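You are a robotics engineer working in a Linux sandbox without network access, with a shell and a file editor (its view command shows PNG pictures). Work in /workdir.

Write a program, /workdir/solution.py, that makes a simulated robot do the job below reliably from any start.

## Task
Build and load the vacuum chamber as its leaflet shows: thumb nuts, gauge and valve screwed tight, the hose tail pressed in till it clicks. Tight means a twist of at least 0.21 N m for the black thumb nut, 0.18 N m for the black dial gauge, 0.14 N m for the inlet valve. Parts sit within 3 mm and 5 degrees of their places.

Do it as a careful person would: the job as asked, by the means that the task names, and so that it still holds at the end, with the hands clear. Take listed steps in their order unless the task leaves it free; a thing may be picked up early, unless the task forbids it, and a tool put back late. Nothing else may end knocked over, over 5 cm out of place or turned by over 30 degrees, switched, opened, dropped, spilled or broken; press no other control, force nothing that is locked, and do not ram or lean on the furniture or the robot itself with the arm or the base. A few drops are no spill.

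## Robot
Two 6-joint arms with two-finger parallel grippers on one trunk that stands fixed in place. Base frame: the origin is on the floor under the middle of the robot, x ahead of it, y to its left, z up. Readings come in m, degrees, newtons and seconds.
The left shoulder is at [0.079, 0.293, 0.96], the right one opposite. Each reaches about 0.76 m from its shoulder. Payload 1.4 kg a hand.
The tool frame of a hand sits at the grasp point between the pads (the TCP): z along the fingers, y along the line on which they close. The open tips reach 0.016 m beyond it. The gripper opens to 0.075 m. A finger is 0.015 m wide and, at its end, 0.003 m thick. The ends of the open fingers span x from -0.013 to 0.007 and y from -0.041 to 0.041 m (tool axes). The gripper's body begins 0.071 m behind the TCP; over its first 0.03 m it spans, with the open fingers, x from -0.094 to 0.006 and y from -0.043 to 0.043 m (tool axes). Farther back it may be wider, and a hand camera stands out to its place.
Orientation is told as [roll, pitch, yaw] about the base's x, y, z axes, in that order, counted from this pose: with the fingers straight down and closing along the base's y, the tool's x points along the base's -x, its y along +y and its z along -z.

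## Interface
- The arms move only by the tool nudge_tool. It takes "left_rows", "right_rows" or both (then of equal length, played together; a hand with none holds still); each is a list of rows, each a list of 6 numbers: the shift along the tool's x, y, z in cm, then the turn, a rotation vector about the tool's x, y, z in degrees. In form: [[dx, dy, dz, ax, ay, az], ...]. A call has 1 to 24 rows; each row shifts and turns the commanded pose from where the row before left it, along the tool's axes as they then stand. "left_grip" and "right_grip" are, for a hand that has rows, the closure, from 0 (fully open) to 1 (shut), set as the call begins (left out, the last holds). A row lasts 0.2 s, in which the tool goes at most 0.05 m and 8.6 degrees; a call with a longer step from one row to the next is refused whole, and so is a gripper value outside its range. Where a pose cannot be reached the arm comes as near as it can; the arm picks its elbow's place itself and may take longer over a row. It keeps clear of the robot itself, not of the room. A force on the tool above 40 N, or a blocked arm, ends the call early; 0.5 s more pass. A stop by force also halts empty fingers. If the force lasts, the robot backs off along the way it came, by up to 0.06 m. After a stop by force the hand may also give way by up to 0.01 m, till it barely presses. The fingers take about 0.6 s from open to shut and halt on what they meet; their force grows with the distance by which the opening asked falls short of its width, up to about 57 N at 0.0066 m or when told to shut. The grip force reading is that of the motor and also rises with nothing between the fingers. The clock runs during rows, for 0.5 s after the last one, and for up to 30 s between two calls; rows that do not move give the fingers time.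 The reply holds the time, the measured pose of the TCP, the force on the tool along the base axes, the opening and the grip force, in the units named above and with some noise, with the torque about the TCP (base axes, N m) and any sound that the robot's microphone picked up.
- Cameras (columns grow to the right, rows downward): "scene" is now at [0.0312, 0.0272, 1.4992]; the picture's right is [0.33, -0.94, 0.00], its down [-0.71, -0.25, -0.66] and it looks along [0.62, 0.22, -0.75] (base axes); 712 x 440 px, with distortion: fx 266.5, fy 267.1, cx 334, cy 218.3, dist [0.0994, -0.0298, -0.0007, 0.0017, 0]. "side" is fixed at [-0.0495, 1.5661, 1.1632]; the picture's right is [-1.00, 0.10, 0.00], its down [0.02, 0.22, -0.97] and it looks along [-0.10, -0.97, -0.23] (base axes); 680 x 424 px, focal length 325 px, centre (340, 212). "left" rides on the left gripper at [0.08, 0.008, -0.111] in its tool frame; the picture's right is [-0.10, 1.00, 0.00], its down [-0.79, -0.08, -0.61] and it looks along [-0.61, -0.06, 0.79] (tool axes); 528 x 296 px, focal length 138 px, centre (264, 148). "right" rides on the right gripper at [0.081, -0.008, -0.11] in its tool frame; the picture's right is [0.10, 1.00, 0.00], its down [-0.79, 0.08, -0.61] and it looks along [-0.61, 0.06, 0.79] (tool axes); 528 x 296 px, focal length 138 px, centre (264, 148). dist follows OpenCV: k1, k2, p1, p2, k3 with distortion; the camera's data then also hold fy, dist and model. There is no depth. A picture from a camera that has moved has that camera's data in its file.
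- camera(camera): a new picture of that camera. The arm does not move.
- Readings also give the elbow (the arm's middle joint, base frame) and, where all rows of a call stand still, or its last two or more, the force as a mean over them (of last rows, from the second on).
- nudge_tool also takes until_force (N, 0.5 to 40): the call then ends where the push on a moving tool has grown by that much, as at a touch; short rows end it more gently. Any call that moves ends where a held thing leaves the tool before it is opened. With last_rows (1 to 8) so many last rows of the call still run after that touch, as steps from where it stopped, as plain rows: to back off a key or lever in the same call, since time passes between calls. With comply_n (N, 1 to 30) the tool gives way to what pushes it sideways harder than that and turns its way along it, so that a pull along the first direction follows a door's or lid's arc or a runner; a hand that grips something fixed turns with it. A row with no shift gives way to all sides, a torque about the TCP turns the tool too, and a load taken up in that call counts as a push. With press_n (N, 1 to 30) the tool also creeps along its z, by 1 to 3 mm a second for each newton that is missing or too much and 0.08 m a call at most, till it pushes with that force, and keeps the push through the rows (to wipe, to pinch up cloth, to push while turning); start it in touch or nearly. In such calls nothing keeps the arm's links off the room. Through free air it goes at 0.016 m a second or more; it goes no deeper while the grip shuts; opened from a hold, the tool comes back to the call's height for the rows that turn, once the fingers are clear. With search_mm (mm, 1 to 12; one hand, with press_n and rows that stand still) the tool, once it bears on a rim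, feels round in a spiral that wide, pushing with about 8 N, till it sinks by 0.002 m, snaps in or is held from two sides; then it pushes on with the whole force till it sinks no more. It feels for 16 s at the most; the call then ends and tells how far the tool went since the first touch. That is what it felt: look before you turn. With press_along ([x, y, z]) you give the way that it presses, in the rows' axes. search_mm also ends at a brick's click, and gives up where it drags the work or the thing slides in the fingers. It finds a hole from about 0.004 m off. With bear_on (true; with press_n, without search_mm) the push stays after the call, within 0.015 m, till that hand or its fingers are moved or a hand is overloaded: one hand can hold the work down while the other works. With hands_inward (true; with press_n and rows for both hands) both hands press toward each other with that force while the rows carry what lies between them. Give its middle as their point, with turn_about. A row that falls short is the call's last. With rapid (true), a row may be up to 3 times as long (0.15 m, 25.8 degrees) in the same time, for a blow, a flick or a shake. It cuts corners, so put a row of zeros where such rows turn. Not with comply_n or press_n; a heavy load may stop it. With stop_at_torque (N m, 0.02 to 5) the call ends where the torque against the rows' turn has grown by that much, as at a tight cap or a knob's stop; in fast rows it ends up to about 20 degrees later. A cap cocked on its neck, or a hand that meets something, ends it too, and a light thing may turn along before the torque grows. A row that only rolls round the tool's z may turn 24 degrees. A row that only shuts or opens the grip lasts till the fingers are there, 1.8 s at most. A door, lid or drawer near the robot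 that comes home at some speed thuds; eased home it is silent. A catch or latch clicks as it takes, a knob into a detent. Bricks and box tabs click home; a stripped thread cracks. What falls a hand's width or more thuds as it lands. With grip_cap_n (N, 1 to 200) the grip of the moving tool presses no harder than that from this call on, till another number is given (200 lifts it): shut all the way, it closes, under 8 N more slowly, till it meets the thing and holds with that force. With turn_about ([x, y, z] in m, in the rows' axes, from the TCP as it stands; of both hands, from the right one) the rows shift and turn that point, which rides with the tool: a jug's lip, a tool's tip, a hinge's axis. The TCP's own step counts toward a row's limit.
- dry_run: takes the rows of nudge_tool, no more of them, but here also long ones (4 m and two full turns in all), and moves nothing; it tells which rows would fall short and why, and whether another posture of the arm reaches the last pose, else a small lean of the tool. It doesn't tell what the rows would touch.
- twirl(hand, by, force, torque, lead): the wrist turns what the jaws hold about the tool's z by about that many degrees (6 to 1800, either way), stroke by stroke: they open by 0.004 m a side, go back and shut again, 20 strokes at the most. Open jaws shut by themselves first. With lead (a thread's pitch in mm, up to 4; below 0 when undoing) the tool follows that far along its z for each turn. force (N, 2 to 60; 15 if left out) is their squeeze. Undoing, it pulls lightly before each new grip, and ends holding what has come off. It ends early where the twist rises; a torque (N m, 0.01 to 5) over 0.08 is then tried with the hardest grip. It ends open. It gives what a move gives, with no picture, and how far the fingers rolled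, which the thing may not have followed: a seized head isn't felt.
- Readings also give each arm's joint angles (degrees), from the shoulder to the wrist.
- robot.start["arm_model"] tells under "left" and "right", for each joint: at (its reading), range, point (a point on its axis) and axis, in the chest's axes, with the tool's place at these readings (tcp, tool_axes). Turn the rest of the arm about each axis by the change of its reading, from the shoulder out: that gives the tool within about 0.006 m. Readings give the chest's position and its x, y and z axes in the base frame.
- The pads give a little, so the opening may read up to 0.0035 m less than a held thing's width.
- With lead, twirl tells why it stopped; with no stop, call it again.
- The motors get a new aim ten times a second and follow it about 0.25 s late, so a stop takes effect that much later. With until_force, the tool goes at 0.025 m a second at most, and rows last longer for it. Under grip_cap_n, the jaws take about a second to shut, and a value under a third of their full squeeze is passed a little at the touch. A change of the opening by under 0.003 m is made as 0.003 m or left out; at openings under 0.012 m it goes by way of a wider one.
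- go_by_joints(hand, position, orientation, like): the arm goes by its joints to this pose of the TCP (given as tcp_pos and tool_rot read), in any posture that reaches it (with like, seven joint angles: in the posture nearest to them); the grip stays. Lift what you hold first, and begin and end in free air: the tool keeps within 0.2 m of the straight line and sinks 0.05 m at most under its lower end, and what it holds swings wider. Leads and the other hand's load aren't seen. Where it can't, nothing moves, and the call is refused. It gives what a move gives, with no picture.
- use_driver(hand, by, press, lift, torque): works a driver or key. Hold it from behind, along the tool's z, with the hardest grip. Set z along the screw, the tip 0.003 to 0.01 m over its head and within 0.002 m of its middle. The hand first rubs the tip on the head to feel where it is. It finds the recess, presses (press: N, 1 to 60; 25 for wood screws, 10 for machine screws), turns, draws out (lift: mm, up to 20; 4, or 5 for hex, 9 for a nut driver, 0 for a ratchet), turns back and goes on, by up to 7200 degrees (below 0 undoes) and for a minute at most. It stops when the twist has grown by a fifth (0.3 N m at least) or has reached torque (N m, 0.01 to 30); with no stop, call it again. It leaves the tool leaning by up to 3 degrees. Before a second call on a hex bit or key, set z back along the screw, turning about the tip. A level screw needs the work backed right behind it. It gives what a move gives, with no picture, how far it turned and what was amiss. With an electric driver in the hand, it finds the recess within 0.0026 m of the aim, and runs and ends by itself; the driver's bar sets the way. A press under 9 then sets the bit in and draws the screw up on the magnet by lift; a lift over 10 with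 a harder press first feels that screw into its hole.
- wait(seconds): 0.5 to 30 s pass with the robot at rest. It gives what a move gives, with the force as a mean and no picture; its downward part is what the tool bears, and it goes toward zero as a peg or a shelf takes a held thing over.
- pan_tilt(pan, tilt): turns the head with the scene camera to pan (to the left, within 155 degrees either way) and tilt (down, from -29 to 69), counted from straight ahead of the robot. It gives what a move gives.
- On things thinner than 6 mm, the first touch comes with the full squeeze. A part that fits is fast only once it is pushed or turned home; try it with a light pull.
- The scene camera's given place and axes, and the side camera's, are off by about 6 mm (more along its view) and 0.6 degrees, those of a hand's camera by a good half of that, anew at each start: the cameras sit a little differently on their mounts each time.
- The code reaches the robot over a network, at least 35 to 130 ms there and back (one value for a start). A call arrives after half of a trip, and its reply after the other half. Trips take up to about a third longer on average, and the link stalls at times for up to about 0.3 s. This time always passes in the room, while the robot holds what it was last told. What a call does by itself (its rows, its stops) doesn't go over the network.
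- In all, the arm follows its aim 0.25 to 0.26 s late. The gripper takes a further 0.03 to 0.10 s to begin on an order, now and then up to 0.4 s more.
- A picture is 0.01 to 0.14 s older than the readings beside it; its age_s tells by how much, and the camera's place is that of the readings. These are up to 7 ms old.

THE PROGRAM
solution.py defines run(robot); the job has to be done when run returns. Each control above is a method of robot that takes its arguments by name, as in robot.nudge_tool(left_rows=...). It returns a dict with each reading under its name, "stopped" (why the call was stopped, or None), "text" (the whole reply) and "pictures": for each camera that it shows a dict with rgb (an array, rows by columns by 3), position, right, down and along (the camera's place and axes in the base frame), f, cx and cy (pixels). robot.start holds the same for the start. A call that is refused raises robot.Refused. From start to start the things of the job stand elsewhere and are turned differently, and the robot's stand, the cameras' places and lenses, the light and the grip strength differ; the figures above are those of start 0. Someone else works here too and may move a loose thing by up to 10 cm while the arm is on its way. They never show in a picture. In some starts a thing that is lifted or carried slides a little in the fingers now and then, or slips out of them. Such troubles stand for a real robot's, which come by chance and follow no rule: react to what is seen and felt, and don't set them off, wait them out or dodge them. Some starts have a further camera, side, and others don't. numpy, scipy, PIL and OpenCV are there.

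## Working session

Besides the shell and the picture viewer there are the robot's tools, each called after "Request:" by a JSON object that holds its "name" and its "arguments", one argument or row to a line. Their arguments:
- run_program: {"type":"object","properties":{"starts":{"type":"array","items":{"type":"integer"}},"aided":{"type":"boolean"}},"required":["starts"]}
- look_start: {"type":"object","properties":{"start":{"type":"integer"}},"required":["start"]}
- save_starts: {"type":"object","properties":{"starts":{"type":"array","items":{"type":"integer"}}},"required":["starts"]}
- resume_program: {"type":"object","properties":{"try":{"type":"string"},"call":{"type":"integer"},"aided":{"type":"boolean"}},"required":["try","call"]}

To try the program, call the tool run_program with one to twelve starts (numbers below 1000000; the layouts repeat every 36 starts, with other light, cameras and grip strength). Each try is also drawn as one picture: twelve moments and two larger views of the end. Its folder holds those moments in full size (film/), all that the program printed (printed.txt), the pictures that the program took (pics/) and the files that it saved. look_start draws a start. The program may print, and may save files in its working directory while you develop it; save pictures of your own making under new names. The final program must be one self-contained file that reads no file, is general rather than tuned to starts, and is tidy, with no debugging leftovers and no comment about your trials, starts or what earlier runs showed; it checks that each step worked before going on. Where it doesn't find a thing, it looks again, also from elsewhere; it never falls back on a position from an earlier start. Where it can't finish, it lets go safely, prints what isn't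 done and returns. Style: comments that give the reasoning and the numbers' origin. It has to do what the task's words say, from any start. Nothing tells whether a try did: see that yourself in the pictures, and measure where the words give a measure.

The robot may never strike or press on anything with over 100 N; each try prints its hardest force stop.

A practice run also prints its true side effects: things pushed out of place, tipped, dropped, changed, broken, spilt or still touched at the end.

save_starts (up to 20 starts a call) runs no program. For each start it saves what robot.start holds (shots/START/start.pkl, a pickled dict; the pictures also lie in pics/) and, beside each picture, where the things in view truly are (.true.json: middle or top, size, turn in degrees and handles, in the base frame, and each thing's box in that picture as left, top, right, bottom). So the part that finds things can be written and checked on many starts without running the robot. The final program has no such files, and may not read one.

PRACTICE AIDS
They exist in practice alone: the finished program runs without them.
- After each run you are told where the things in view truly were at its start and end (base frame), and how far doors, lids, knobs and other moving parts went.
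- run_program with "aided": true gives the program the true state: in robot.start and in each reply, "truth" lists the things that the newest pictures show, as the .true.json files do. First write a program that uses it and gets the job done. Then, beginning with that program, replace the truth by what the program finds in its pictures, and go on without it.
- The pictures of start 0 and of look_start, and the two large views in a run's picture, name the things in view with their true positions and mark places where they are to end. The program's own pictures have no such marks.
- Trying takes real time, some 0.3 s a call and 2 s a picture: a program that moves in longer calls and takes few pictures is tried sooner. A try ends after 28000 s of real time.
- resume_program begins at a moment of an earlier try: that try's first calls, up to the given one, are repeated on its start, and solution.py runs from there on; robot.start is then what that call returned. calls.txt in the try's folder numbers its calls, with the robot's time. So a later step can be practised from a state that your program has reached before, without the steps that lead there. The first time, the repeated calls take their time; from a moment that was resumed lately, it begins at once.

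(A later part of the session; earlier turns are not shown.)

```bash
cd /workdir && cat src/l_arranging.py src/n_job.py
```

```text
# ---------------------------------------------------------------------------
# Arranging the table. The arms can circle a screw only within about 0.52 m of their
# shoulders, so the base is drawn near first, and parts in its way are set aside.
# ---------------------------------------------------------------------------

BASE_RADIUS = 88 * MM
DRAG_RISE, DRAG_ROOM = 40 * MM, 5 * MM  # the fingers' way down to the spigot, and their room beside it
BOTHER = {"nut": 1.0, "cradle": 1.0, "sinker": 1.0, "tube": 3.0}  # of setting a part aside; the rest stay put


def segment_distance(points, start, ends):
    """The least level distance of any of the points from each way from `start` to one of `ends`."""
    ways, points = (ends - start)[:, None, :2], (points - start)[:, :2]
    share = np.clip(np.sum(points * ways, -1) / (np.sum(ways * ways, -1) + 1e-12), 0, 1)
    return norm(points - share[..., None] * ways).min(1)


def reach_to(arm, points):
    return norm(points[..., :2] - arm.chain.root[:2])


def cheapest(places, costs, apart):
    """Costs and places, the cheapest first, no two nearer than `apart`."""
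    costs = costs.copy()
    while costs.min() < np.inf:
        place = places[costs.argmin()]
        yield costs.min(), place
        costs[norm(places - place) < apart] = np.inf


class Arranging(Handling):
    def nearer_arm(self, thing):
        return min(self.arms, key=lambda arm: reach_to(arm, thing.T[:3, 3]))

    def free_spots(self, thing, arms, reserved):
        """Places on the table for a part, roomy and handy for these arms, best first."""
        size = norm(thing.corners[:, :2]).max()
        spots = grid(np.arange(self.front + size + 0.01, 0.68, 0.01), np.arange(-0.3, self.left_end - size, 0.01), TABLE)
        room = np.min([t.shadow_distance(spots) - 0.2 * t.bounds[1][2]
                       for t in self.standing([thing]) + reserved], 0) - size
        cost = (0.02 / np.clip(room, 1e-6, 0.05)) ** 2 + norm(spots - thing.T[:3, 3]) / 0.25
        cost += np.max([(np.abs(reach_to(arm, spots) - 0.38) / 0.17) ** 3 for arm in arms], 0)
        return (flat(*spot) for _, spot in cheapest(spots, np.where(room > 6 * MM, cost, np.inf), 0.04))

    def put_down(self, arm, T):
        way = upright_ways(arm, T @ inverse(arm.in_hand), LIFT)
        self.make_room(arm, way)
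        self.go(arm, way[-1], 0.02)
        arm.move(arm.hover(arm.in_hand, T, 8 * MM))
        arm.swing_to(arm.in_hand[:3, 3], T[2, 3] + 3 * MM)
        arm.dip(arm.in_hand[:3, 3], T[2, 3] - 4 * MM)
        self.let_go(arm, shifted(T, (arm.part - T)[:3, 3] * [1, 1, 0]), LIFT + 10 * MM, SIDE_ROOM)

    def set_aside(self, thing, reserved=(), onward=()):
        """Move a loose part to a free place, from where it is easy to take on to the `onward` end."""
        here, moves = self.on_table(thing), []
        arm = best_plan(self.arms, thing, [here]).arm
        if not arm:
            raise Failed(f"neither hand can take the {thing.kind}")
        arms = [arm] + [best_plan(self.arms, thing, [end]).arm or arm for end in onward]
        for spot in itertools.islice(self.free_spots(thing, arms, list(reserved)), 6):
            for yaw in np.arange(0, 360 / (thing.symmetry or 360), 30) * DEG:
                there = self.on_table(thing, spot @ flat(yaw=yaw))
                plan = best_plan([arm], thing, [here, there])
                if plan.arm:
                    moves.append((plan.cost + best_plan(self.arms, thing, [there, *onward]).cost, plan, there[0]))
            cost, plan, T = min(moves, key=lambda move: move[0], default=(np.inf, None, None))
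            if cost < np.inf:
                note("ASIDE", thing.kind, arm.side, plan.cost, plan.grip.lean / DEG, fmt(thing.T), fmt(T))  #dev
                self.take(plan, thing)
                return self.put_down(arm, T @ flat(yaw=plan.yaws[1]))
        raise Failed(f"no free place for the {thing.kind}")

    def in_the_way(self, thing, sites):
        """Whether the base would come too near a thing on its way to each site."""
        start = self.one("base").T[:3, 3]
        gap = segment_distance(apply(thing.T, thing.corners), start, np.vstack([start, sites])) - BASE_RADIUS
        return gap[1:] < min(12 * MM, gap[0] - 1 * MM)

    def sites(self):
        """Places for the base with their costs, the cheapest first."""
        base = self.one("base")
        start = base.T[:3, 3]
        sites = np.vstack([start, grid(np.arange(self.front + 0.095, 0.6, 0.01), np.arange(-0.02, 0.22, 0.01), TABLE)])
        rods = sites[:, None] - start + apply(base.T, np.insert(RODS, 2, 0, axis=1) * MM)
        left, right = (reach_to(arm, rods) for arm in self.arms)
        # One arm has to circle each rod; the right one has to reach the middle with the tray's parts.
        cost = (np.maximum(np.minimum(left, right).max(1) - 0.47, 0) / 0.035) ** 2
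        cost += (np.maximum(right.mean(1) - 0.53, 0) / 0.045) ** 2
        drag = 1 + norm(sites - start) / 0.15
        for thing in self.standing([base]):
            drag[self.in_the_way(thing, sites)] += BOTHER.get(thing.kind, np.inf)
        return cheapest(sites, cost + np.r_[0, drag[1:]], 0.025)

    def base_way(self, site):
        base = self.one("base")
        return [Thing("base", shifted(base.T, share * (site - base.T[:3, 3]))) for share in np.linspace(0, 1, 6)]

    def movable(self):
        """The parts that may be set aside; the nuts last, since they find room anywhere."""
        return sorted((t for t in self.things if t.kind in BOTHER), key=lambda t: (t.kind == "nut", t.T[0, 3]))

    def homeless(self, site):
        """How many parts in the base's way would find no free place."""
        trial, count = copy.copy(self), 0
        trial.things = [copy.copy(thing) for thing in self.things]
        for thing in trial.movable():
            if trial.in_the_way(thing, site):
                spot = next(trial.free_spots(thing, [self.nearer_arm(thing)], self.base_way(site)), None)
                thing.T, count = (thing.T, count + 1) if spot is None else (spot, count)
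        return count

    def clear_way(self, site):
        """Set aside what lies in the base's way, and what would be hard to take once the chamber stands at the site."""
        base, reserved = self.one("base"), self.base_way(site)
        chamber = Thing("chamber", flat(*site), [Round(86, (0, ROD_TOP))])
        for thing in self.movable():
            now, then = (best_plan(self.arms, thing, [(*self.on_table(thing)[:4], around_it)]).cost
                         for around_it in (self.standing(), self.standing([base]) + [reserved[-1], chamber]))
            if self.in_the_way(thing, site) or (then > now + 3 and list(self.free_spots(thing, self.arms, reserved))):
                self.persist(thing, lambda: self.set_aside(thing, reserved))

    def drag_plan(self, site):
        base = self.one("base")
        way, grips, stages = site - base.T[:3, 3], grips_for("base"), self.base_way(site)
        things = [t for t in self.standing([base]) if not self.in_the_way(t, site)]
        for grip in grips:  # a pull that misses the middle twists the grip
            miss = norm(np.cross(unit(way), base.T[:3, :3] @ grip.T[:3, 3] * [1, 1, 0]))
            grip.cost = (grip.cost + miss / 0.025) * len(stages) / 2
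        return best_plan(self.arms, base, [(t.T, [0], DRAG_RISE, DRAG_ROOM, things + [t]) for t in stages], grips)

    def drag_base(self, site):
        """Slide the base by the wall of its spigot; it is too heavy to lift, and moves at about 15 N."""
        base, plan = self.one("base"), self.drag_plan(site)
        if not plan.arm:
            raise Failed("no way to draw the base near")
        note("DRAG", plan.arm.side, plan.cost, plan.grip.lean / DEG, (site - base.T[:3, 3]) * 1000, base.T[:3, :3] @ plan.grip.T[:3, 3] * 1000)  #dev
        self.reach_for(plan, base, DRAG_RISE, DRAG_ROOM)
        self.close_on(plan.arm, base, plan.grip)
        try:
            self.pull(plan.arm, base, site - base.T[:3, 3])
        finally:
            plan.arm.rest(3)
            plan.arm.grip(plan.grip.width + 2 * DRAG_ROOM)
            plan.arm.rise(DRAG_RISE)
        self.find_again(base, plan.arm)

    def pull(self, arm, thing, way):
        """Go `way` in short stretches; the force is raised while the hand lags, and eased while it leads."""
        start, in_hand = arm.tool, inverse(arm.tool) @ thing.T
        middle, count = apply(in_hand, 20 * MM * EZ), int(norm(way) / 0.015) + 1
        last, push = np.zeros(6), np.r_[13 * unit(way), 0, 0, 0]
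        for k in range(count):
            here, there = (shifted(start, way * share / count) for share in (k, k + 1))
            arm.follow(arm.timed(arm.line(there, here), 0.004), push=[last, push], at=middle)
            self.set_pose(thing, arm.tool @ in_hand)
            lag, twist = apply(there, middle) - apply(arm.tool, middle), turn_vector(there @ inverse(arm.tool))[2]
            note("    pull", push, lag * 1000, twist / DEG, arm.opening * 1000)  #dev
            last, push = push, push + np.r_[250 * lag[:2], 0, 0, 0, 5 * twist]
            if norm(push[:2]) > 28 or arm.opening < 1 * MM:
                raise Failed(f"the {thing.kind} does not follow the hand")

    def measure_base(self):
        """Fit the base anew from both hands: all that follows is measured against it."""
        base, views = self.one("base"), []
        for arm in self.arms:
            out = unit((base.T[:3, 3] - arm.chain.root) * [1, 1, 0])
            axes = hand_axes(np.arctan2(out[1], out[0]), 35 * DEG)
            q = arm.chain.solve(pose(axes, base.T[:3, 3] - 0.07 * out + 0.21 * EZ))
            if arm.room(q) > 2 * DEG:
                self.make_room(arm, q[None])
                self.go(arm, q)
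                views.append(self.look(arm))
        fit = self.fit(views, base, (6, 6, 1, 0.3, 0.3, 3), reaches=(5, 4, 3, 2, 1.5, 1.5))
        note("BASE", fmt(base.T), fmt(fit.T), fit.match)  #dev
        if fit.match < 0.35:
            raise Failed("the base is not where it was")
        self.set_pose(base, fit.T)


# ---------------------------------------------------------------------------
# The job, in the leaflet's order.
# ---------------------------------------------------------------------------

ORDER = (["black gasket", "cradle"] + ["blank"] * 3 + ["sinker", "tube", "red gasket", "lid"] + ["washer"] * 3
         + ["nut"] * 3 + ["ring"] * 2 + ["valve", "gauge", "tail"])
TAIL_CATCH = 2.5 * MM  # over its seat, the hose tail stands on its catch


class Job(Screwing):
    def seat_for(self, kind):
        """The next seat for a part of this kind, on what has been built so far."""
        base, done = self.one("base"), sum(thing.fitted for thing in self.all(kind))
        if kind == "blank":  # the far pocket first: the hand then has no blank to reach over
            cradle = self.one("cradle")
            taken = [blank.T[:3, 3] for blank in self.all(kind) if blank.fitted]
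            pockets = {x: apply(cradle.T, x * MM * EX) for x in POCKETS}
            x = max((x for x, at in pockets.items() if all(norm(at - other) > 12 * MM for other in taken)),
                    key=lambda x: reach_to(self.arms[1], pockets[x]))
            return Seat(cradle, (x, 0, 4), entry=16, rise=100, play=0.55, lever=10)
        if kind in ("washer", "nut"):
            rod = Thing("rod", base.T @ pose(at=np.r_[RODS[2 - done], ROD_TOP] * MM))
            down, drop = (23, 4.5) if kind == "washer" else (21, 9.5)
            return Seat(rod, (0, 0, -down), entry=down, rise=45, play=0.45, drop=drop)
        if kind in ("ring", *PORTS):
            port = Thing("port", self.one("lid").T @ pose(at=np.r_[PORTS.get(kind) or [*PORTS.values()][done], 16] * MM))
            if kind == "ring":
                return Seat(port, (0, 0, -1.3), entry=3.3, rise=30, play=1, drop=3.3)
            return Seat(port, (0, 0, 2.7 if kind == "valve" else 2.1), entry=11, rise=35, play=0.5, drop=5)
        if kind == "red gasket":
            return Seat(self.one("tube"), (0, 0, 104), entry=6, rise=50, play=1)
        if kind == "tail":
            return Seat(self.one("valve"), (0, 0, VALVE_TOP), entry=12, rise=35, play=0.5, drop=4.5)
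        return {"black gasket": Seat(base, (0, 0, FLOOR), entry=13.6, rise=160, play=2, drop=15.5),
                "cradle": Seat(base, (0, 0, FLOOR), entry=8, rise=40, play=1, lever=35),
                "sinker": Seat(base, (0, 0, 90.8), entry=6, rise=30, play=1, lever=30),
                "tube": Seat(base, (0, 0, 16.8), entry=9.5, rise=155, play=2.2),
                "lid": Seat(base, (0, 0, 131), entry=29, rise=45, play=0.5, lever=74)}[kind]

    # ----- mishaps

    def persist(self, thing, action, attempts=7):
        """Do something with a part; after a mishap, put things right and try again."""
        for attempt in range(attempts):
            try:
                if attempt:
                    self.recover(thing, new_grip=attempt % 2 == 0)
                return action()
            except Failed as failure:
                note("FAILED", failure)  #dev
                checkpoint(self, "failed " + thing.kind)  #dev
                if attempt == attempts - 1:
                    raise

    def withdraw(self, arm):
        """Open a hand that has lost its part, and lift the hand clear of the work."""
        arm.realign()
        arm.rest()
        if arm.held and not arm.holds:
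            arm.held.T, arm.held = arm.part, None
        if not arm.held and arm.closure == 1:
            arm.grip(arm.opening + 10 * MM)
        middles, radii = arm_balls(arm, arm.q, arm.opening)
        over = norm((middles - self.one("base").T[:3, 3])[:, :2]) < BASE_RADIUS
        lack = np.max(TABLE + np.where(over, ROD_TOP + 20, 50) * MM - middles[:, 2] + radii)
        if lack > 0 or Space(arm, self.standing()).clearance(arm.q, arm.opening) < 10 * MM:
            arm.rise(max(lack, LIFT))

    def recover(self, thing, new_grip):
        for arm in self.arms:
            self.withdraw(arm)
        arm = self.holder(thing)
        if arm and new_grip and thing.kind in ("blank", *PAINT):
            self.put_down(arm, nearest_turn(next(self.free_spots(thing, [arm], [])), arm.part, 0))
        elif not arm and not thing.fitted:
            self.locate(thing)

    def holder(self, thing):
        return next((arm for arm in self.arms if arm.held is thing), None)

    # ----- the steps

    def loading_cost(self, site):
        """How tight it would be between the rods, for the cradle and the blanks, with the base at a site."""
        trial, cost = copy.copy(self), 0
        trial.things = [Thing("base", pose(self.one("base").T[:3, :3], site))]
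        for kind in ORDER[1:5]:
            seat = trial.seat_for(kind)
            part, arm = Thing(kind, seat.place), self.nearer_arm(self.one(kind))
            cost += min(best_plan([arm], part, [trial.in_seat(part, seat)]).cost, 8)
            trial.things.append(part)
            part.fitted = True
        return cost / 2

    def bring_base_near(self):
        base = self.one("base")
        sites = [(cost + self.loading_cost(site) + 20 * self.homeless(site), site)
                 for cost, site in itertools.islice(self.sites(), 12)]
        sites = sorted(sites, key=lambda site: site[0])[:5]
        site = min(sites, key=lambda site: site[0] + np.clip(self.drag_plan(site[1]).cost, 15, 75) / 12)[1]
        note("SITE", site)  #dev
        for _ in range(3):
            self.clear_way(site)
            if norm(site - base.T[:3, 3]) > 15 * MM:
                self.drag_base(site)
        self.measure_base()

    def fetch(self, thing, seat):
        """Take a part with a grip that also suits its seat; where there is none, set it aside first."""
        for _ in range(3):
            plan = best_plan(self.arms, thing, [self.on_table(thing), self.in_seat(thing, seat)])
            if plan.arm and not (thing.kind == "cradle" and plan.grip.width < 5 * MM):  # its thin wall is a poor hold
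                note("PLAN", thing.kind, plan.arm.side, plan.cost, plan.grip.lean / DEG, np.array(plan.yaws) / DEG)  #dev
                self.take(plan, thing)
                checkpoint(self, "took " + thing.kind)  #dev
                return plan.arm
            self.set_aside(thing, onward=[self.in_seat(thing, seat)])
        raise Failed(f"no way to bring the {thing.kind} to its place")

    def install(self, thing):
        seat = self.seat_for(thing.kind)
        arm = self.holder(thing) or self.fetch(thing, seat)
        self.carry(arm, seat)
        self.set_in(arm, seat)
        thing.slack = THREADS[thing.kind].way if thing.kind in THREADS else TAIL_CATCH * (thing.kind == "tail")
        self.link.heard()
        self.let_go(arm, seat.facing(lifted(seat.place, thing.slack), arm), max(seat.rise - seat.drop, 0.03), SEAT_ROOM)
        # A washer hardly shows against the lid; that it slid down its rod has to do.
        thing.fitted = not self.link.heard("thud") and (self.sits(thing, seat.eyes) or thing.kind == "washer")
        checkpoint(self, "done " + thing.kind)  #dev
        if not thing.fitted:
            raise Failed(f"the {thing.kind} is not seen in its place")

    def tighten_nuts(self):
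        """Go round the nuts, from the last one put on, till each has held its twist since any was turned."""
        nuts, firm = sorted(self.all("nut"), key=lambda nut: -nut.slack), 0
        for nut in itertools.islice(itertools.cycle(nuts), 9):
            firm = 1 if self.persist(nut, lambda: self.screw(nut)) > 45 * DEG else firm + 1
            if firm == len(nuts):
                return

    def steps(self):
        """What is to do, as (its name, the call that does it)."""
        def put_on(kind):
            thing = next(thing for thing in self.all(kind) if not thing.fitted)
            self.persist(thing, lambda: thing.fitted or self.install(thing))
            if kind == "nut" and all(nut.fitted for nut in self.all(kind)):
                self.tighten_nuts()
            elif kind in THREADS:  # the first nuts are only run down, so that the lid closes evenly
                self.persist(thing, lambda: self.screw(thing, tighten=kind != "nut"))
            elif kind == "tail":
                self.persist(thing, lambda: self.press_home(thing), 4)

        return [("finding the parts", self.survey), ("base", lambda: self.persist(self.one("base"), self.bring_base_near))
                ] + [(kind, lambda kind=kind: put_on(kind)) for kind in ORDER]

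    def finish(self):
        """Put down what a hand still holds, and take both hands clear."""
        for arm in self.arms:
            try:
                if self.all("base"):
                    self.withdraw(arm)
                if arm.held:
                    self.put_down(arm, nearest_turn(next(self.free_spots(arm.held, [arm], [])), arm.part, 0))
                self.park(arm)
            except Failed as failure:
                print(f"The {arm.side} hand is not clear: {failure}.")


def run(robot):
    job = Job(robot)
    steps = job.steps()
    try:
        while steps:
            steps[0][1]()
            steps.pop(0)
        print("The chamber is built and loaded.")
    except Failed as failure:
        print(f"Stopped: {failure}. Not done: {', '.join(name for name, _ in steps)}.")
    job.finish()
```

```bash
cd /workdir && cat src/d_arm.py
```

```text
# ---------------------------------------------------------------------------
# One arm: its true pose, and moves that allow for its soft, sticky joints.
# A joint is a spring with dry friction: it trails its aim by a fixed angle while
# it slides and stands still inside that band. So the rows are worked out in joint
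# space, with the aim led by that angle, and end with the aim in the band's middle.
# ---------------------------------------------------------------------------

TRAIL = np.array([0.55, 1.45, 1.05, 1.25, 1.0, 0.8]) * DEG  # aim minus reading, sliding
DRAG = np.array([0.2, 0.2, 0.2, 1.0, 1.0, 1.0])  # viscous lag, in rows
STIFFNESS = np.array([80.0, 80, 80, 10, 10, 10])  # N m / rad
FLEX = np.array([0, 0, 0, 0.35, 0.6, 0.6]) * DEG  # bend past the encoder, per N m
WEIGHTS = {"tube": 2.1, "lid": 3.5, "sinker": 1.2, "gauge": 1.0, "valve": 0.8}  # N, felt at the wrist
FULL_OPENING = 75 * MM
ROW_SHIFT, ROW_TURN, CALL_ROWS = 0.049, 8.4 * DEG, 24  # just inside the limits of nudge_tool


class Link:
    """The robot's calls, keeping the newest readings and the sounds heard."""

    def __init__(self, robot):
        self.robot, self.readings, self.sounds = robot, dict(robot.start), ""

    def call(self, name, **arguments):
        try:
            reply = getattr(self.robot, name)(**arguments)
        except self.robot.Refused as refusal:
            raise Failed(f"{name} was refused: {refusal}") from None
        self.readings.update(reply)
        self.sounds += str(reply.get("heard") or "")
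        return reply

    def heard(self, *words):
        """Whether there was such a sound since this was last asked."""
        sounds, self.sounds = self.sounds, ""
        return any(word in sounds for word in words)


class Arm:
    def __init__(self, link, side):
        self.link, self.side, self.chain, self.as_read = link, side, Chain(side), Chain(side)
        self.offsets = np.zeros(6)  # true minus read joint angles; see Calibration
        self.aim, self.astray = self.read(), True  # the joint angles aimed at; whether that is only a guess
        self.mount = inverse(self.chain.tool(self.aim)) @ View(link.readings["pictures"][side]).T
        self.friction = np.column_stack([np.zeros(6), TRAIL])  # per joint: middle and half width of its band
        self.doubt = np.tile(np.diag([0.4 * DEG, 0.15 * DEG]) ** 2, (6, 1, 1))
        self.kick = np.full((6, 2), 1.3) * TRAIL[:, None]  # pulse that just frees a joint, each way
        self.closure, self.held, self.grasp = 0.0, None, None
        self.corrections = {}  # by kind of anchor: the last one that its camera needed
        self.in_hand = self.as_taken = np.eye(4)  # the held part in the tool's axes: now, and when gripped

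    def reading(self, name):
        return np.array(self.link.readings[f"{self.side}_{name}"])

    def read(self):
        """The angles are read to 0.1 degrees and the TCP to 0.1 mm; together they give about 0.03."""
        q = self.reading("joint angles")[JOINTS] * DEG
        T, J = self.as_read.tool(q), self.as_read.jacobian(q)
        axes = Rotation.from_euler("xyz", self.reading("tool_rot"), degrees=True).as_matrix() @ FINGERS_DOWN
        miss = np.r_[np.zeros(6), 4 * (self.reading("tcp_pos") - T[:3, 3]), turn_vector(axes @ T[:3, :3].T)]
        return q + np.linalg.lstsq(np.vstack([np.eye(6), 4 * J[:3], J[3:]]), miss, rcond=None)[0]

    def error(self, q):
        return self.offsets + FLEX * self.chain.wrist_load(q)

    @property
    def q(self):
        read = self.read()
        return read + self.error(read)

    @property
    def tool(self):
        return self.chain.tool(self.q)

    @property
    def opening(self):
        return float(self.reading("opening"))

    @property
    def part(self):
        return self.tool @ self.in_hand

    @property
    def holds(self):
        return self.held is not None and self.opening > max(1 * MM, self.grasp.width - 5 * MM)

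    @property
    def at_ease(self):
        return np.abs(self.aim - self.neutral(self.read())).max() < 0.8 * DEG

    def room(self, q):
        """The least angle between true joint angles and the ends of their ranges; -1 if unreachable."""
        read = q - self.offsets
        room = np.minimum(read - LOWEST, HIGHEST - read)
        room[..., 2] -= 20 * DEG  # the elbow is straight at 14 degrees, and of no use near there
        return np.nan_to_num(room.min(-1), nan=-1.0)

    def send(self, aims, **options):
        """Play joint aims as rows, split where a step is too long."""
        aims = np.clip(np.vstack([self.aim, aims]), LOWEST + 0.2 * DEG, HIGHEST - 0.2 * DEG)
        aims[0], aims[:, 2] = self.aim, np.maximum(aims[:, 2], 17 * DEG)
        while True:
            poses = self.chain.tool(aims)
            steps = inverse(poses[:-1]) @ poses[1:]
            counts = np.maximum(norm(steps[:, :3, 3]) / ROW_SHIFT, norm(turn_vector(steps)) / ROW_TURN)
            counts = np.ceil(counts / (3 if options.get("rapid") else 1))
            if counts.max() <= 1:
                break
            aims = np.vstack([aims[0]] + [np.linspace(a, b, max(int(n), 1) + 1)[1:]
                                          for a, b, n in zip(aims, aims[1:], counts)])
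        rows = np.column_stack([steps[:, :3, 3] * 100, turn_vector(steps) / DEG]).tolist()
        for first in range(0, len(rows), CALL_ROWS):
            reply = self.link.call("nudge_tool", **{f"{self.side}_rows": rows[first:first + CALL_ROWS],
                                                    f"{self.side}_grip": self.closure}, **options)
            if reply["stopped"] or "out of reach" in reply["text"]:
                self.aim, self.astray = self.read(), True
                raise Failed(f"the {self.side} arm was stopped: {reply['stopped'] or 'out of reach'}")
        self.aim = aims[-1]

    def realign(self):
        """After a stop the robot aims at where the arm then stood, which is not read. An absolute move sets it anew."""
        if self.astray:
            self.aim, self.astray = self.read(), False
            self.link.call("go_by_joints", hand=self.side, position=self.reading("tcp_pos").tolist(),
                           orientation=self.reading("tool_rot").tolist(), like=self.reading("joint angles").tolist())

    def bearing(self, q):
        """How far the joints give under the weight of what the hand holds."""
        if not self.held:
            return np.zeros(6)
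        middle = apply(self.in_hand, self.held.corners.mean(0))
        return self.chain.jacobian(q, middle)[2] * WEIGHTS.get(self.held.kind, 0) / STIFFNESS

    def neutral(self, read):
        """The aim that lies in the middle of the joints' bands at these readings."""
        return read + self.friction[:, 0] + self.bearing(read)

    def follow(self, path, push=None, at=(0, 0, 0), hold=2, wait=False, learn=True, **options):
        """Run along true joint angles, one a row.

        `push` is a wrench (tool on work, at a point of the tool) to build up on the way and keep,
        or several, spread evenly over the rows. With `wait`, the fingers get to their opening first.
        """
        start = self.read()
        path = np.vstack([start, path - self.error(np.asarray(path))])
        still = np.abs(path - start).max(0) < 0.1 * DEG
        path[:, still] = start[still]
        steps = np.diff(path, axis=0)
        speed = np.vstack([0 * start, (steps[:-1] + steps[1:]) / 2, 0 * start])
        way = np.zeros_like(path)
        for k in range(len(steps)):
            moving = np.clip(steps[k] / (0.03 * DEG), -1, 1)
            way[k + 1] = np.where(np.abs(moving) < 1, np.clip(way[k] + moving, -1, 1), moving)
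        way[0] = way[1]
        aims = np.array([self.neutral(q) for q in path]) + self.friction[:, 1] * way + DRAG * speed
        aims = np.vstack([aims] + [aims[-1]] * hold)
        if push is not None:
            knots = np.array(push if np.ndim(push) == 2 else (np.zeros(6), push))
            rows = np.linspace(0, len(knots) - 1, len(aims))
            wrenches = np.column_stack([np.interp(rows, range(len(knots)), part) for part in knots.T])
            reads = [*path, *[path[-1]] * hold]
            aims = aims + [w @ self.chain.jacobian(q, at) / STIFFNESS for q, w in zip(reads, wrenches)]
        else:
            aims = np.vstack([aims, self.neutral(path[-1])])
        if wait:  # a first row that stands still lasts that long; the robot takes it only from an arm at ease
            aims = np.vstack([[self.aim] if self.at_ease else [self.neutral(start)] * 3, aims])
        self.send(aims, **options)
        if push is not None or self.astray or not learn:
            return
        end = self.read()
        slid = (np.sum(steps[-4:] * way[-1], 0) > 0.2 * DEG) & (np.abs(end - start) > 0.15 * DEG)
        self.learn(path[-1] - end, way[-1], slid & (np.abs(way[-1]) == 1))

    def learn(self, short, way, slid):
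        """Kalman update of each joint's band from how far it fell short; the band drifts with posture."""
        self.doubt[:, 0, 0] += (0.1 * DEG) ** 2
        for j in np.flatnonzero(slid):
            h = np.array([1, way[j]])
            gain = self.doubt[j] @ h / (h @ self.doubt[j] @ h + (0.15 * DEG) ** 2)
            self.friction[j] += gain * np.clip(short[j], -DEG, DEG)
            self.doubt[j] -= np.outer(gain, h @ self.doubt[j])
        self.friction[:, 0] = np.clip(self.friction[:, 0], -DEG, DEG)  # more than that is a touch, not friction

    def timed(self, path, pace):
        """Rows along a joint path with a soft start and stop; `pace` is metres per row."""
        poses = self.chain.tool(path)
        steps = inverse(poses[:-1]) @ poses[1:]
        length = np.r_[0, np.cumsum(np.maximum(norm(steps[:, :3, 3]), 0.3 * norm(turn_vector(steps))) + 1e-9)]
        count = int(length[-1] / pace) + 2
        speed = np.minimum(np.minimum(np.arange(count) + 1, count - np.arange(count)), 3.0)
        at = np.cumsum(speed) / speed.sum() * length[-1]
        return np.column_stack([np.interp(at, length, joint) for joint in path.T])

    def line(self, goal, start=None, count=12):
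        """Joint angles along the straight way of the tool to a pose."""
        start = self.tool if start is None else start
        share = np.linspace(0, 1, count)[:, None]
        poses = np.tile(np.eye(4), (count, 1, 1))
        poses[:, :3, 3] = start[:3, 3] + share * (goal[:3, 3] - start[:3, 3])
        poses[:, :3, :3] = start[:3, :3] @ Rotation.from_rotvec(share * turn_vector(inverse(start) @ goal)).as_matrix()
        return self.chain.solve(poses)

    def move(self, goal, pace=0.008, **options):
        path = self.line(goal)
        if np.isnan(path).any() or self.room(path[-1]) < -0.5 * DEG:
            raise Failed(f"out of the {self.side} arm's reach")
        self.follow(self.timed(path, pace), **options)

    def rise(self, by):
        """Straight up, as far as the arm reaches. Far out the shoulder sticks hardest, so the height is checked."""
        goal = shifted(self.tool, by * EZ)
        for extra in (0, 2 * MM, 6 * MM):
            path = self.line(shifted(goal, extra * EZ))
            path = path[np.cumprod(self.room(path) > min(0, self.room(path[0]) - DEG)) > 0]
            if len(path) > 1 and goal[2, 3] - self.tool[2, 3] > min(5 * MM, by / 3):
                self.follow(self.timed(path, max(0.008, by / 12)))

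    def rest(self, rows=1):
        """Put the aim in the middle of the bands where the arm stands: it then presses on nothing."""
        self.send([self.neutral(self.read())] * rows)

    def bear(self, read, point, force):
        """Aim past the posture `read`, so that a point of the tool presses with this force."""
        aim = self.neutral(read) + force @ self.chain.jacobian(read, point)[:3] / STIFFNESS
        self.send(np.vstack([np.linspace(self.aim, aim, 5)[1:], aim, aim]))

    def set_opening(self, opening):
        """The fingers go there as the next move begins."""
        self.closure = float(np.clip(1 - opening / FULL_OPENING, 0, 1))

    def grip(self, opening, **options):
        self.set_opening(opening)
        self.send([self.aim] * 2, **options)

    def swung(self, q, point, height):
        """Joint angles with a point of the tool brought to a height by the shoulder alone."""
        q = q.copy()
        for _ in range(3):
            q[1] += (height - apply(self.chain.tool(q), point)[2]) / self.chain.jacobian(q, point)[2, 1]
        return q

    def dip(self, point, height):
        """Send a point of the tool toward a height by the shoulder alone: the other joints stay stuck, so the way
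        is known. It presses with about 0.4 N for each millimetre it is kept from. Returns the angle still missing."""
        start = self.q
        end = self.swung(start, point, height)
        self.follow(self.timed(np.linspace(start, end, 5), 0.005), learn=False)
        return end[1] - self.q[1]

    def swing_to(self, point, height):
        """The same through free air, till it is there. A short way takes a little more, to free the joint."""
        way = np.sign(height - apply(self.tool, point)[2])
        for extra in np.array([0, 0.7, 2, 4.5]) * MM:
            left = (height - apply(self.tool, point)[2]) * way
            if left < (1.1 if way < 0 else 2) * MM:
                return
            short = self.dip(point, height + way * extra)
            note("      sank", left * way * 1000, short / DEG, self.friction[1] / DEG)  #dev
            if way < 0 and left > 4 * MM and not extra:  # this tells the shoulder's friction here and now
                self.friction[1, 0] = np.clip(self.friction[1, 0] + 0.8 * np.clip(short, -0.5 * DEG, 0.5 * DEG), -DEG, DEG)

    def landing(self, frame, goal):
        """Where a dip to the height of `goal` would bring a frame of the tool."""
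        return self.chain.tool(self.swung(self.q, frame[:3, 3], goal[2, 3])) @ frame

    def landing_miss(self, frame, goal):
        """Shift (x, y) and yaw from there to the goal."""
        landed = self.landing(frame, goal)
        return np.r_[goal[:2, 3] - landed[:2, 3], turn_vector(goal @ inverse(landed))[2]]

    def jog(self, frame, miss, lever, least):
        """One small step of a frame of the tool by `miss`; yaw counts as much as it moves a point at `lever`.

        The big joints jump by millimetres when they break free. The wrist's joints, given
        one-row pulses, step by about 0.45 of what the pulse has over their breakaway.
        """
        before, size = self.read(), 3 if lever else 2
        J = self.chain.jacobian(self.q, frame[:3, 3])[[0, 1, 5]] * [[1], [1], [lever]]
        joints = max(([3, 4, 5][:size], [3, 0, 5][:size], [2, 4, 5][:size]),
                     key=lambda some: abs(np.linalg.det(J[:size, some])) * (4 if some[:2] == [3, 4] else 1))
        want, pulse = np.zeros(6), np.zeros(6)
        want[joints] = np.linalg.solve(J[:size, joints], (miss * [1, 1, lever])[:size])
        joints = [j for j in joints if norm(J[:, j] * want[j]) > least]
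        for j in joints:
            pulse[j] = np.sign(want[j]) * (self.kick[j, int(want[j] > 0)] + 2.0 * min(abs(want[j]), DEG))
        middle, after = self.neutral(before), np.clip(want, -0.5 * DEG, 0.5 * DEG)
        self.send([middle + pulse, middle + after])
        moved = self.read() - before
        for j in joints:
            short = min(abs(want[j]), DEG) - moved[j] * np.sign(want[j])
            stuck = abs(moved[j]) < 0.06 * DEG
            self.kick[j, int(want[j] > 0)] += np.clip(0.8 * short + 0.1 * DEG * stuck, -0.4 * DEG, 0.4 * DEG)
        self.kick = np.clip(self.kick, 0.3 * TRAIL[:, None], 2.5 * TRAIL[:, None])

    def trim(self, frame, goal, within, lever=0.0, tries=6):
        """Bring the landing miss under `within`."""
        for _ in range(tries):
            miss = self.landing_miss(frame, goal)
            if norm(miss * [1, 1, lever]) < within:
                return
            self.jog(frame, miss, lever, within / 2)

    def hover(self, frame, goal, height, aside=1.0):
        """The tool's pose from which sinking by `height` brings a frame of the tool to `goal`.

        That way is slanted; it is cut short where it would begin more than `aside` off the upright.
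        """
        q = self.chain.solve(goal @ inverse(frame))
        if self.room(q) < -0.5 * DEG:
            raise Failed(f"out of the {self.side} arm's reach")
        way = self.chain.jacobian(q, frame[:3, 3])[:3, 1]
        height = min(height, aside * abs(way[2]) / (norm(way[:2]) + 1e-6))
        return self.chain.tool(self.swung(q, frame[:3, 3], goal[2, 3] + height))

    def look(self):
        view = View(self.link.call("camera", camera=self.side)["pictures"][self.side])
        view.arm, view.read, view.opening = self, self.read(), self.opening
        self.locate(view)
        for hull in hand_hulls(view.opening):
            view.cover(apply(inverse(self.mount), hull))
        return view

    def locate(self, view):
        view.tool = self.chain.tool(view.read + self.error(view.read))
        view.T = view.tool @ self.mount


# The finger in the tool's axes (mm), measured with both hands' cameras: at each z the
# x of its back edge and its thickness. Its front face is at x = 6, its pad is flat.
FINGER = np.array([(14.5, -9.8, 1.9), (8, -15.8, 3.1), (0, -21.6, 4.6), (-10, -28.1, 6.2),
                   (-25, -37.2, 12.4), (-45, -50.9, 20.8), (-71, -94, 24)])
FINGER_FRONT, FINGER_END = 6.0, 15.4
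PAD_THICKNESS = 0.9  # the fingers look that much farther out than the opening reads
DARK = (-1, 0, 0)


def finger_outline(opening):
    wires, pad = [], opening / MM / 2 + PAD_THICKNESS
    for side in (1, -1):
        if pad > 10:
            wires.append(Wire([(x, side * pad, z) for z, x, _ in FINGER[:6]], (0, side, 0), DARK))
        wires.append(Wire([(FINGER_FRONT, side * (pad + t), z) for z, _, t in FINGER[:6]], (0, -side, 0), DARK))
        wires.append(Wire([(FINGER_FRONT, side * (pad + y), FINGER_END) for y in (0.3, 1.5)], -EZ, DARK))
    return wires


def hand_hulls(opening):
    """Convex pieces of the hand that stand in its own camera's picture."""
    pad = opening / MM / 2 + PAD_THICKNESS
    hulls = [list(itertools.product((-94, 8), (-46, 46), (-71, -100))),
             list(itertools.product((-80, 20), (-36, 36), (-85, -135)))]
    for side, first in itertools.product((1, -1), range(len(FINGER) - 1)):
        hulls.append([(x, side * (pad + y), z + (z > 10)) for z, back, thick in FINGER[first:first + 2]
                      for x, y in ((back, 0), (FINGER_FRONT, 0), (FINGER_FRONT, thick))])
    return [np.array(hull, float) * MM for hull in hulls]


def hand_solids(opening, sign):
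    """The hand as it hides things from other cameras, in the tool's axes."""
    sideways, pad = pose(turn(-90 * DEG * EX)), opening / MM / 2 + PAD_THICKNESS
    solids = [box((-95, 9), (-45, 45), (-100, -70)), Round(33, (-220, -100), at=(-44, 0)),
              box((68, 106), (8 * sign - 22, 8 * sign + 22), (-138, -100)), box((0, 70), (-10, 18), (-128, -112))]
    for (z0, back0, _), (z1, back1, thick) in ((FINGER[0], FINGER[3]), (FINGER[3], FINGER[5]), (FINGER[5], FINGER[6])):
        corners = [(back0 - 1, -z0 - 1.5), (FINGER_FRONT + 1, -z0 - 1.5), (FINGER_FRONT + 1, -z1), (back1 - 1, -z1)]
        solids += [Prism(corners, y, frame=sideways) for y in ((pad, pad + thick), (-pad - thick, -pad))]
    return solids
```

```bash
cd /workdir && cat src/m_screwing.py dev/full.py dev/tail.py build.py; ls; ls dev runs 2>/dev/null | head -120
```

```text
# ---------------------------------------------------------------------------
# Screwing and pressing. With the fingers upright the arms hardly reach the lid, so the
# hand stays leaned and circles the screw's axis, stroke by stroke.
# ---------------------------------------------------------------------------

TURNS = np.arange(-270, 271, 5) * DEG  # of the hand about a screw, counted from facing away from the shoulder
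QUICK, SLOW = 16 * DEG, 7.5 * DEG  # per row
# N m. Turning freely, the joints' friction reads 0 to 0.11; so a reading this much over "tight" proves it.
SURE_TWIST, AIMED_TWIST = 0.16, 0.20
TWIST_PER_TURN = 0.007 / DEG  # on its seat, a screw's twist grows by a little less than this


class Thread:
    """How a kind of part is screwed: the twist that makes it tight (N m), pitch and way from where the thread
    takes it to just over its seat (mm), its pinch, the opening to swing back with (mm), the squeeze to run it
    down with (N), and the turn after which its faces repeat (degrees; 0 for round)."""

    def __init__(self, tight, pitch, way, pinch, opening, squeeze, faces=0):
        self.tight, self.pinch, self.squeeze, self.faces = tight, pinch, squeeze, faces * DEG
        self.pitch, self.way, self.opening = pitch * MM / (2 * np.pi), way * MM, opening * MM


THREADS = {"nut": Thread(0.21, 1.25, 7.1, (30, 4, 15), 52, 16),
           "valve": Thread(0.14, 1.3, 3.5, (19, 32, 43.7), 42, 16),
           "gauge": Thread(0.18, 1.3, 3.5, (22, 36, 52), 74, 16, 90)}
BEAR_DOWN = pushing(-EZ, -EZ)


class Crank:
    """One arm's grip on an upright screw, and the range of turns that it can hold it at."""

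    def __init__(self, arm, at, grip, space, opening):
        self.arm, self.grip, self.at, self.lead, self.squeeze = arm, grip, at.copy(), np.zeros(3), 0
        out = at[:2] - arm.chain.root[:2]
        angles = np.arctan2(out[1], out[0]) + TURNS - yaw_of(grip.T @ pose(FINGERS_DOWN))
        q = np.stack([self.joints(angles), self.joints(angles, LIFT * EZ)])
        able = arm.room(q).min(0) > 5 * DEG
        able[able] = space.clearance(q[0, able], opening) > 2 * MM
        runs = [list(run) for good, run in itertools.groupby(range(len(angles)), lambda k: able[k]) if good]
        run = max(runs, key=lambda run: len(run) - 0.01 * abs(TURNS[run].mean()), default=[0])
        self.low, self.high = angles[run[0]], angles[run[-1]]
        self.span = self.high - self.low

    def joints(self, angles, shift=0.0):
        poses = np.tile(np.eye(4), (len(angles), 1, 1))
        poses[:, :3, :3], poses[:, :3, 3] = about(2, np.asarray(angles)), self.at + shift
        return self.arm.chain.solve(poses @ self.grip.T)

    @property
    def angle(self):
        middle = (self.low + self.high) / 2
        return middle + wrapped(yaw_of(self.arm.tool @ inverse(self.grip.T)) - middle)

    @property
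    def point(self):
        return inverse(self.grip.T)[:3, 3]

    @property
    def off_axis(self):
        return apply(self.arm.tool, self.point) - self.at

    def swing(self, to, shift, step, **options):
        """Circle the axis to an angle, `step` a row, and end `shift` from it."""
        count = int(max(abs(to - self.angle) / step, norm(shift - self.off_axis) / (4 * MM))) + 2
        speed = np.minimum(np.minimum(np.arange(count) + 1, count - np.arange(count)), 2.0)
        share = np.cumsum(speed) / speed.sum()
        path = self.joints(self.angle + share * (to - self.angle), self.off_axis + np.outer(share, shift - self.off_axis))
        if np.isnan(path).any():
            raise Failed(f"out of the {self.arm.side} arm's reach")
        self.arm.follow(path, at=self.point, rapid=True, **options)

    def swing_back(self, to, opening):
        """With open fingers. Each swing ends off the axis by much the same, so the next one is led by that."""
        self.arm.set_opening(opening)
        self.swing(to, self.lead, QUICK, wait=True)
        self.lead, self.squeeze = np.clip(self.lead - 0.6 * self.off_axis, -5 * MM, 5 * MM), 0
        self.centre(to)

    def centre(self, angle):
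        lead = np.zeros(3)
        for _ in range(5):
            note("     off", self.off_axis * 1000, (self.angle - angle) / DEG)  #dev
            if norm(self.off_axis[:2]) > 4.5 * MM:
                self.swing(angle, lead, SLOW)
                lead = lead - 0.6 * self.off_axis
            elif abs(self.off_axis[2]) > 4 * MM:
                self.arm.swing_to(self.point, self.at[2])
            else:
                return
        raise Failed(f"the {self.arm.side} hand does not get round the screw")


class Screwing(Arranging):
    def best_crank(self, thing):
        thread, things = THREADS[thing.kind], self.standing([thing])
        cranks = [Crank(arm, thing.T[:3, 3], Grip((0, 0), 90 * DEG, lean, *thread.pinch), Space(arm, things), thread.opening)
                  for arm in self.arms for lean in LEANS[1:]]
        crank = max(cranks, key=lambda crank: min(crank.span, 200 * DEG) - abs(crank.grip.lean - 20 * DEG))
        if crank.span < max(thread.faces + 10 * DEG, 25 * DEG):
            raise Failed(f"neither hand can turn the {thing.kind}")
        return crank

    def start_angle(self, crank, thing):
        """The farthest back that the fingers can take a screw."""
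        faces = THREADS[thing.kind].faces
        return crank.high - ((crank.high - yaw_of(thing.T)) % faces if faces else 0)

    def take_up(self, thing):
        """Bring the open fingers of the better hand round a screw."""
        crank, thread = self.best_crank(thing), THREADS[thing.kind]
        arm, angles = crank.arm, np.linspace(crank.low, crank.high, 7)
        note("CRANK", thing.kind, arm.side, crank.span / DEG, crank.grip.lean / DEG)  #dev
        self.make_room(arm, np.vstack([crank.joints(angles), crank.joints(angles, LIFT * EZ)]))
        arm.set_opening(thread.opening)
        self.go(arm, crank.joints([self.start_angle(crank, thing)], LIFT * EZ)[0])
        view = self.look(arm)
        correction = self.anchored(view, self.one("base"))
        yaws = np.arange(-24, 25, 8) * DEG if thread.faces else [0]
        fit = max((self.fit([view], thing, (0.5, 0.5, 2, 0.5, 0.5, 5), thing.T @ flat(yaw=yaw)) for yaw in yaws),
                  key=lambda fit: fit.match - 0.3 * abs(yaw_of(fit.T @ inverse(thing.T))))
        note("  screw", (fit.T[:3, 3] - thing.T[:3, 3]) * 1000, turn_vector(fit.T @ inverse(thing.T)) / DEG, fit.match, fit.seen)  #dev
        if fit.match < 0.25 * thing.plainness and fit.seen > 0.3:
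            raise Failed(f"the {thing.kind} is not on its thread")
        thing.T = flat(*thing.T[:3, 3], yaw_of(fit.T))
        crank.at = apply(inverse(correction), thing.T[:3, 3])
        crank.swing(self.start_angle(crank, thing), np.zeros(3), SLOW)
        crank.centre(self.start_angle(crank, thing))
        return crank

    def turn_by(self, crank, thing, angle, squeeze, step):
        """Turn a screw in by up to this angle, with a new grip if need be; returns the twist read at the end."""
        thread, arm = THREADS[thing.kind], crank.arm
        if crank.angle - crank.low < min(angle, 20 * DEG):
            crank.swing_back(self.start_angle(crank, thing), thread.opening)
        start, closing = crank.angle, squeeze != crank.squeeze
        angle, crank.squeeze = min(angle, start - crank.low), squeeze
        sink = np.clip(thing.slack, 0, thread.pitch * angle)
        if closing and not arm.at_ease:
            arm.rest()
        arm.set_opening(0)
        try:
            crank.swing(start - angle, crank.off_axis * [1, 1, 0] - sink * EZ, step, push=BEAR_DOWN, wait=closing,
                        hold=2 if step == SLOW else 0, grip_cap_n=squeeze)
        finally:
            thing.T = lifted(thing.T, -sink) @ flat(yaw=crank.angle - start)
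            thing.slack -= thread.pitch * (start - crank.angle)
            crank.at[2] -= sink
        note("   turned", thing.kind, (thread.way - thing.slack) / thread.pitch / DEG, "lag", (angle - start + crank.angle) / DEG, "Mz", arm.reading("moment")[2], "F", arm.reading("contact_force"), "off", crank.off_axis * 1000, arm.opening * 1000)  #dev
        if arm.opening < crank.grip.width - 5 * MM or norm(crank.off_axis[:2]) > 12 * MM:
            raise Failed(f"the fingers have slipped off the {thing.kind}")
        if thread.faces:  # its faces lie against the pads
            thing.T = nearest_turn(flat(*thing.T[:3, 3], crank.angle), thing.T, round(2 * np.pi / thread.faces))
        return arm.reading("moment")[2]

    def screw(self, thing, tighten=True):
        """Run a screw down with a grip that would slip before the thread strips, then tighten it in short steps.

        Returns how far it was turned.
        """
        thread, crank, slack = THREADS[thing.kind], self.take_up(thing), thing.slack
        while thing.slack > thread.pitch * 20 * DEG:
            self.turn_by(crank, thing, thing.slack / thread.pitch, thread.squeeze, QUICK)
        while tighten:
            if thing.slack < -6 * MM:
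                raise Failed(f"the {thing.kind} turns without getting tight")
            angle = np.clip((thread.tight + AIMED_TWIST - thing.twist) / TWIST_PER_TURN, 8 * DEG, 50 * DEG)
            thing.twist = self.turn_by(crank, thing, angle, FULL_SQUEEZE, SLOW)
            tighten = thing.twist < thread.tight + SURE_TWIST
        crank.arm.rest()
        crank.arm.grip(thread.opening)
        crank.arm.rise(LIFT)
        return (slack - thing.slack) / thread.pitch

    def press_home(self, tail):
        """Press the hose tail, which stands in the valve, harder and harder till it clicks."""
        T, yaws, *rest = self.on_table(tail)
        grips = [Grip((0, 0), 0, lean, 8, 13.5, 30) for lean in LEANS]
        plan = best_plan(self.arms, tail, [(T, self.random.permutation(yaws)[:12], *rest)], grips)  # each try differs
        if not plan.arm:
            raise Failed("neither hand can press the hose tail")
        arm, point = plan.arm, self.reach_for(plan, tail, side_room=6 * MM)[:3, 3]
        self.close_on(arm, tail, plan.grip)
        read, clicked = arm.read(), self.link.heard()
        for force in range(14, 51, 6):
            arm.bear(read, point, -force * EZ)
            clicked = self.link.heard("click", "snap")
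            note("   press", force, (arm.chain.tool(arm.read()) - arm.chain.tool(read))[:3, 3] * 1000, arm.reading("contact_force"), arm.opening * 1000)  #dev
            if clicked or norm(arm.reading("contact_force")) > 32:  # the robot stops at 40 N
                break
        arm.bear(read, point, 0 * EZ)
        fast = clicked or self.stands_pull(arm, tail)
        arm.rest()
        arm.grip(20 * MM)
        arm.rise(LIFT + 10 * MM)
        if not fast:
            raise Failed("the hose tail does not click in")

    def stands_pull(self, arm, tail):
        """Pull with so light a grip that the fingers slide up a tail that is fast; a loose one comes along."""
        other = self.other(arm)
        eyes = [arm] + [other] * self.watch(other, apply(tail.T, tail.corners), arm.tool @ arm.mount)
        arm.rest()
        arm.grip(16 * MM)
        arm.grip(0, grip_cap_n=2)
        arm.rise(8 * MM)
        views = [self.look(hand) for hand in eyes]
        for view in views:
            self.anchored(view, self.one("base"))
        home = self.one("valve").T @ pose(at=VALVE_TOP * MM * EZ)
        fit = max((self.fit(views, tail, (1, 1, 1, 2, 2, 1), lifted(home, by * MM), (2, 1.5, 1.5)) for by in range(0, 15, 2)),
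                  key=lambda fit: fit.match)
        note("   pulled", (fit.T - home)[:3, 3] * 1000, fit.match)  #dev
        return fit.T[2, 3] - home[2, 3] < 2 * MM
_run=run
def _t(robot):
    _run(robot); LOG.append(dict(name='camera',n=CALLS[0]+1,args=dict(camera='scene'),reply=_slim(robot.camera(camera='scene')),wall=time.time()-T0))
run=guarded(_t)
import pickle, time, traceback, base64, zlib, io
np.set_printoptions(precision=2,suppress=True,linewidth=200)
LOG=[]; NOTES=[]; STATE=None; CALLS=[0]; T0=time.time()
def _slim(r):
    r={k:v for k,v in r.items() if k not in('arm_model',) and not (k=='text' and len(LOG)==0)}
    if r.get('pictures'): r['pictures']={c:{k:v for k,v in p.items() if k!='rgb'} for c,p in r['pictures'].items()}
    return r
def _call(self,name,**arguments):
    if not LOG: LOG.append(dict(name='start',n=CALLS[0],args={},reply=_slim(self.robot.start)))
    try: reply=getattr(self.robot,name)(**arguments)
    except self.robot.Refused as refusal:
        CALLS[0]+=1; note('REFUSED',name,str(refusal)[:200]); raise Failed(f"{name} was refused: {refusal}") from None
    CALLS[0]+=1; LOG.append(dict(name=name,n=CALLS[0],args=arguments,reply=_slim(reply),wall=time.time()-T0))
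    extra=[l for l in reply.get('text','').split('\n') if l and not l.startswith(('clock','left_','right_','chest','head','left joints','right joints'))]
    if extra and name!='camera': note('   ~',' | '.join(extra)[:400])
    self.readings.update(reply); self.sounds+=str(reply.get('heard') or ''); return reply
Link.call=_call
def note(*a):
    NOTES.append(f'{CALLS[0]:4d} '+' '.join(f'{x:.2f}' if isinstance(x,float) else str(x) for x in a))
    with open('notes.txt','a') as f: f.write(NOTES[-1]+'\n')
def save_log(): pickle.dump(LOG,open('log.pkl','wb'))
def guarded(f):
    def run(robot):
        try: f(robot)
        except Exception: note(traceback.format_exc()); print(traceback.format_exc()[-700:])
        finally: note('wall',time.time()-T0,'cpu',time.process_time()); save_log()
    return run
ARM_DEFAULTS={"grasp":None,"corrections":{},"astray":False}
def dump(cell):
    d={k:v for k,v in cell.__dict__.items() if k not in('link','arms','things','survey_views') and isinstance(v,(int,float,str,list,dict,tuple,np.ndarray,type(None)))}
    ix=lambda t: None if t is None else cell.things.index(t)
    return dict(cell=d,n=CALLS[0],readings=_slim(cell.link.readings),things=[{k:v for k,v in t.__dict__.items() if k not in('solids','body','corners','bounds','symmetry')} for t in cell.things],
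        arms=[{**{k:v for k,v in a.__dict__.items() if k not in('link','chain','as_read','held','grasp')},'root':a.chain.root,'held':ix(a.held),'grasp':getattr(a,'grasp',None) and a.grasp.__dict__} for a in cell.arms])
def checkpoint(cell,label=''):
    pickle.dump(dump(cell),open(f'state_{CALLS[0]}.pkl','wb')); note('CHECKPOINT',label,'wall',round(time.time()-T0),'clock',cell.link.readings.get('clock')); save_log()
def undump(cls,robot,d):
    cell=cls.__new__(cls); cell.__dict__.update(d['cell']); cell.link=Link(robot); cell.link.readings={**d['readings'],**cell.link.readings}; CALLS[0]=d['n']; cell.things=[]; cell.arms=[]; cell.random=np.random.default_rng(0)
    for t in d['things']: cell.things.append(Thing(t['kind'],t['T'])); cell.things[-1].__dict__.update(t)
    for a in d['arms']:
        a=dict(a); arm=Arm.__new__(Arm); arm.link=cell.link; arm.chain=Chain(a['side']); arm.as_read=Chain(a['side']); arm.chain.root=a.pop('root'); arm.__dict__.update(copy.deepcopy(ARM_DEFAULTS)); arm.__dict__.update(a)
        arm.held=None if a['held'] is None else cell.things[a['held']]
        if a['grasp']: arm.grasp=Grip.__new__(Grip); arm.grasp.__dict__.update(a['grasp'])
        cell.arms.append(arm)
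    return cell
def restore(cls,robot):
    return undump(cls,robot,pickle.loads(zlib.decompress(base64.b64decode(STATE)))) if STATE else None
def fmt(T): return f'{np.round(T[:3,3]*1000,1)} yaw {yaw_of(T)/DEG:.1f} tilt {tilt_of(T)/DEG:.1f}'
"""python build.py [final | dev] [extra.py] [--state file.pkl]"""
import sys, glob, re, base64, zlib
args=sys.argv[1:]; final='final' in args
text=''.join(open(f).read() for f in sorted(glob.glob('/workdir/src/*.py')))
if final:
    text=''.join(l for l in text.splitlines(True) if not l.rstrip().endswith('#dev'))
else:
    text+='\n'+open('/workdir/dev/tail.py').read()
    if '--state' in args:
        text+='\nSTATE=%r\n'%base64.b64encode(zlib.compress(open(args[args.index('--state')+1],'rb').read()))
    for a in args:
        if a.endswith('.py'): text+='\n'+open(a).read()
compile(text,'solution.py','exec'); open('/workdir/solution.py','w').write(text); print(len(text.splitlines()),'lines')
backups
build.py
dev
pics
runs
shots
solution.py
src
start0
dev:
aimerr.py
ba.py
base0.py
base1.py
c1.py
c2.py
c3.py
c4.py
c5.py
c6.py
calls.py
common.py
dry.py
dryall.sh
ed.py
fake.py
fing.py
full.py
heldev.py
kin0.py
lib.py
lined.py
mock.py
mont.py
moves.py
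n.sh
noway.py
pecks.py
resid.py
sc.sh
t1.py
t10.py
t2.py
t3.py
t4.py
t5.py
t6.py
t7.py
t8.py
t9.py
tail.py
times.py
tri.py
vis.py

runs:
002_start1
003_start1
004_start1
005_start1
006_start1
006_start5
007_start1
008_start1
009_start1
010_start1
011_start0
011_start10
011_start11
011_start12
011_start13
011_start14
011_start2
011_start3
011_start6
011_start8
013_start0
013_start14
013_start3
014_start0
015_start0
016_start0
017_start0
018_start0
019_start0
020_start0
021_start0
022_start0
023_start0
024_start0
025_start0
026_start0
027_start0
028_start0
029_start0
030_start0
031_start0
032_start0
033_start1
033_start14
033_start16
033_start4
033_start6
033_start9
034_start1
034_start14
034_start16
034_start2
034_start3
034_start4
034_start6
034_start9
035_start12
035_start20
035_start3
035_start6
fake
```

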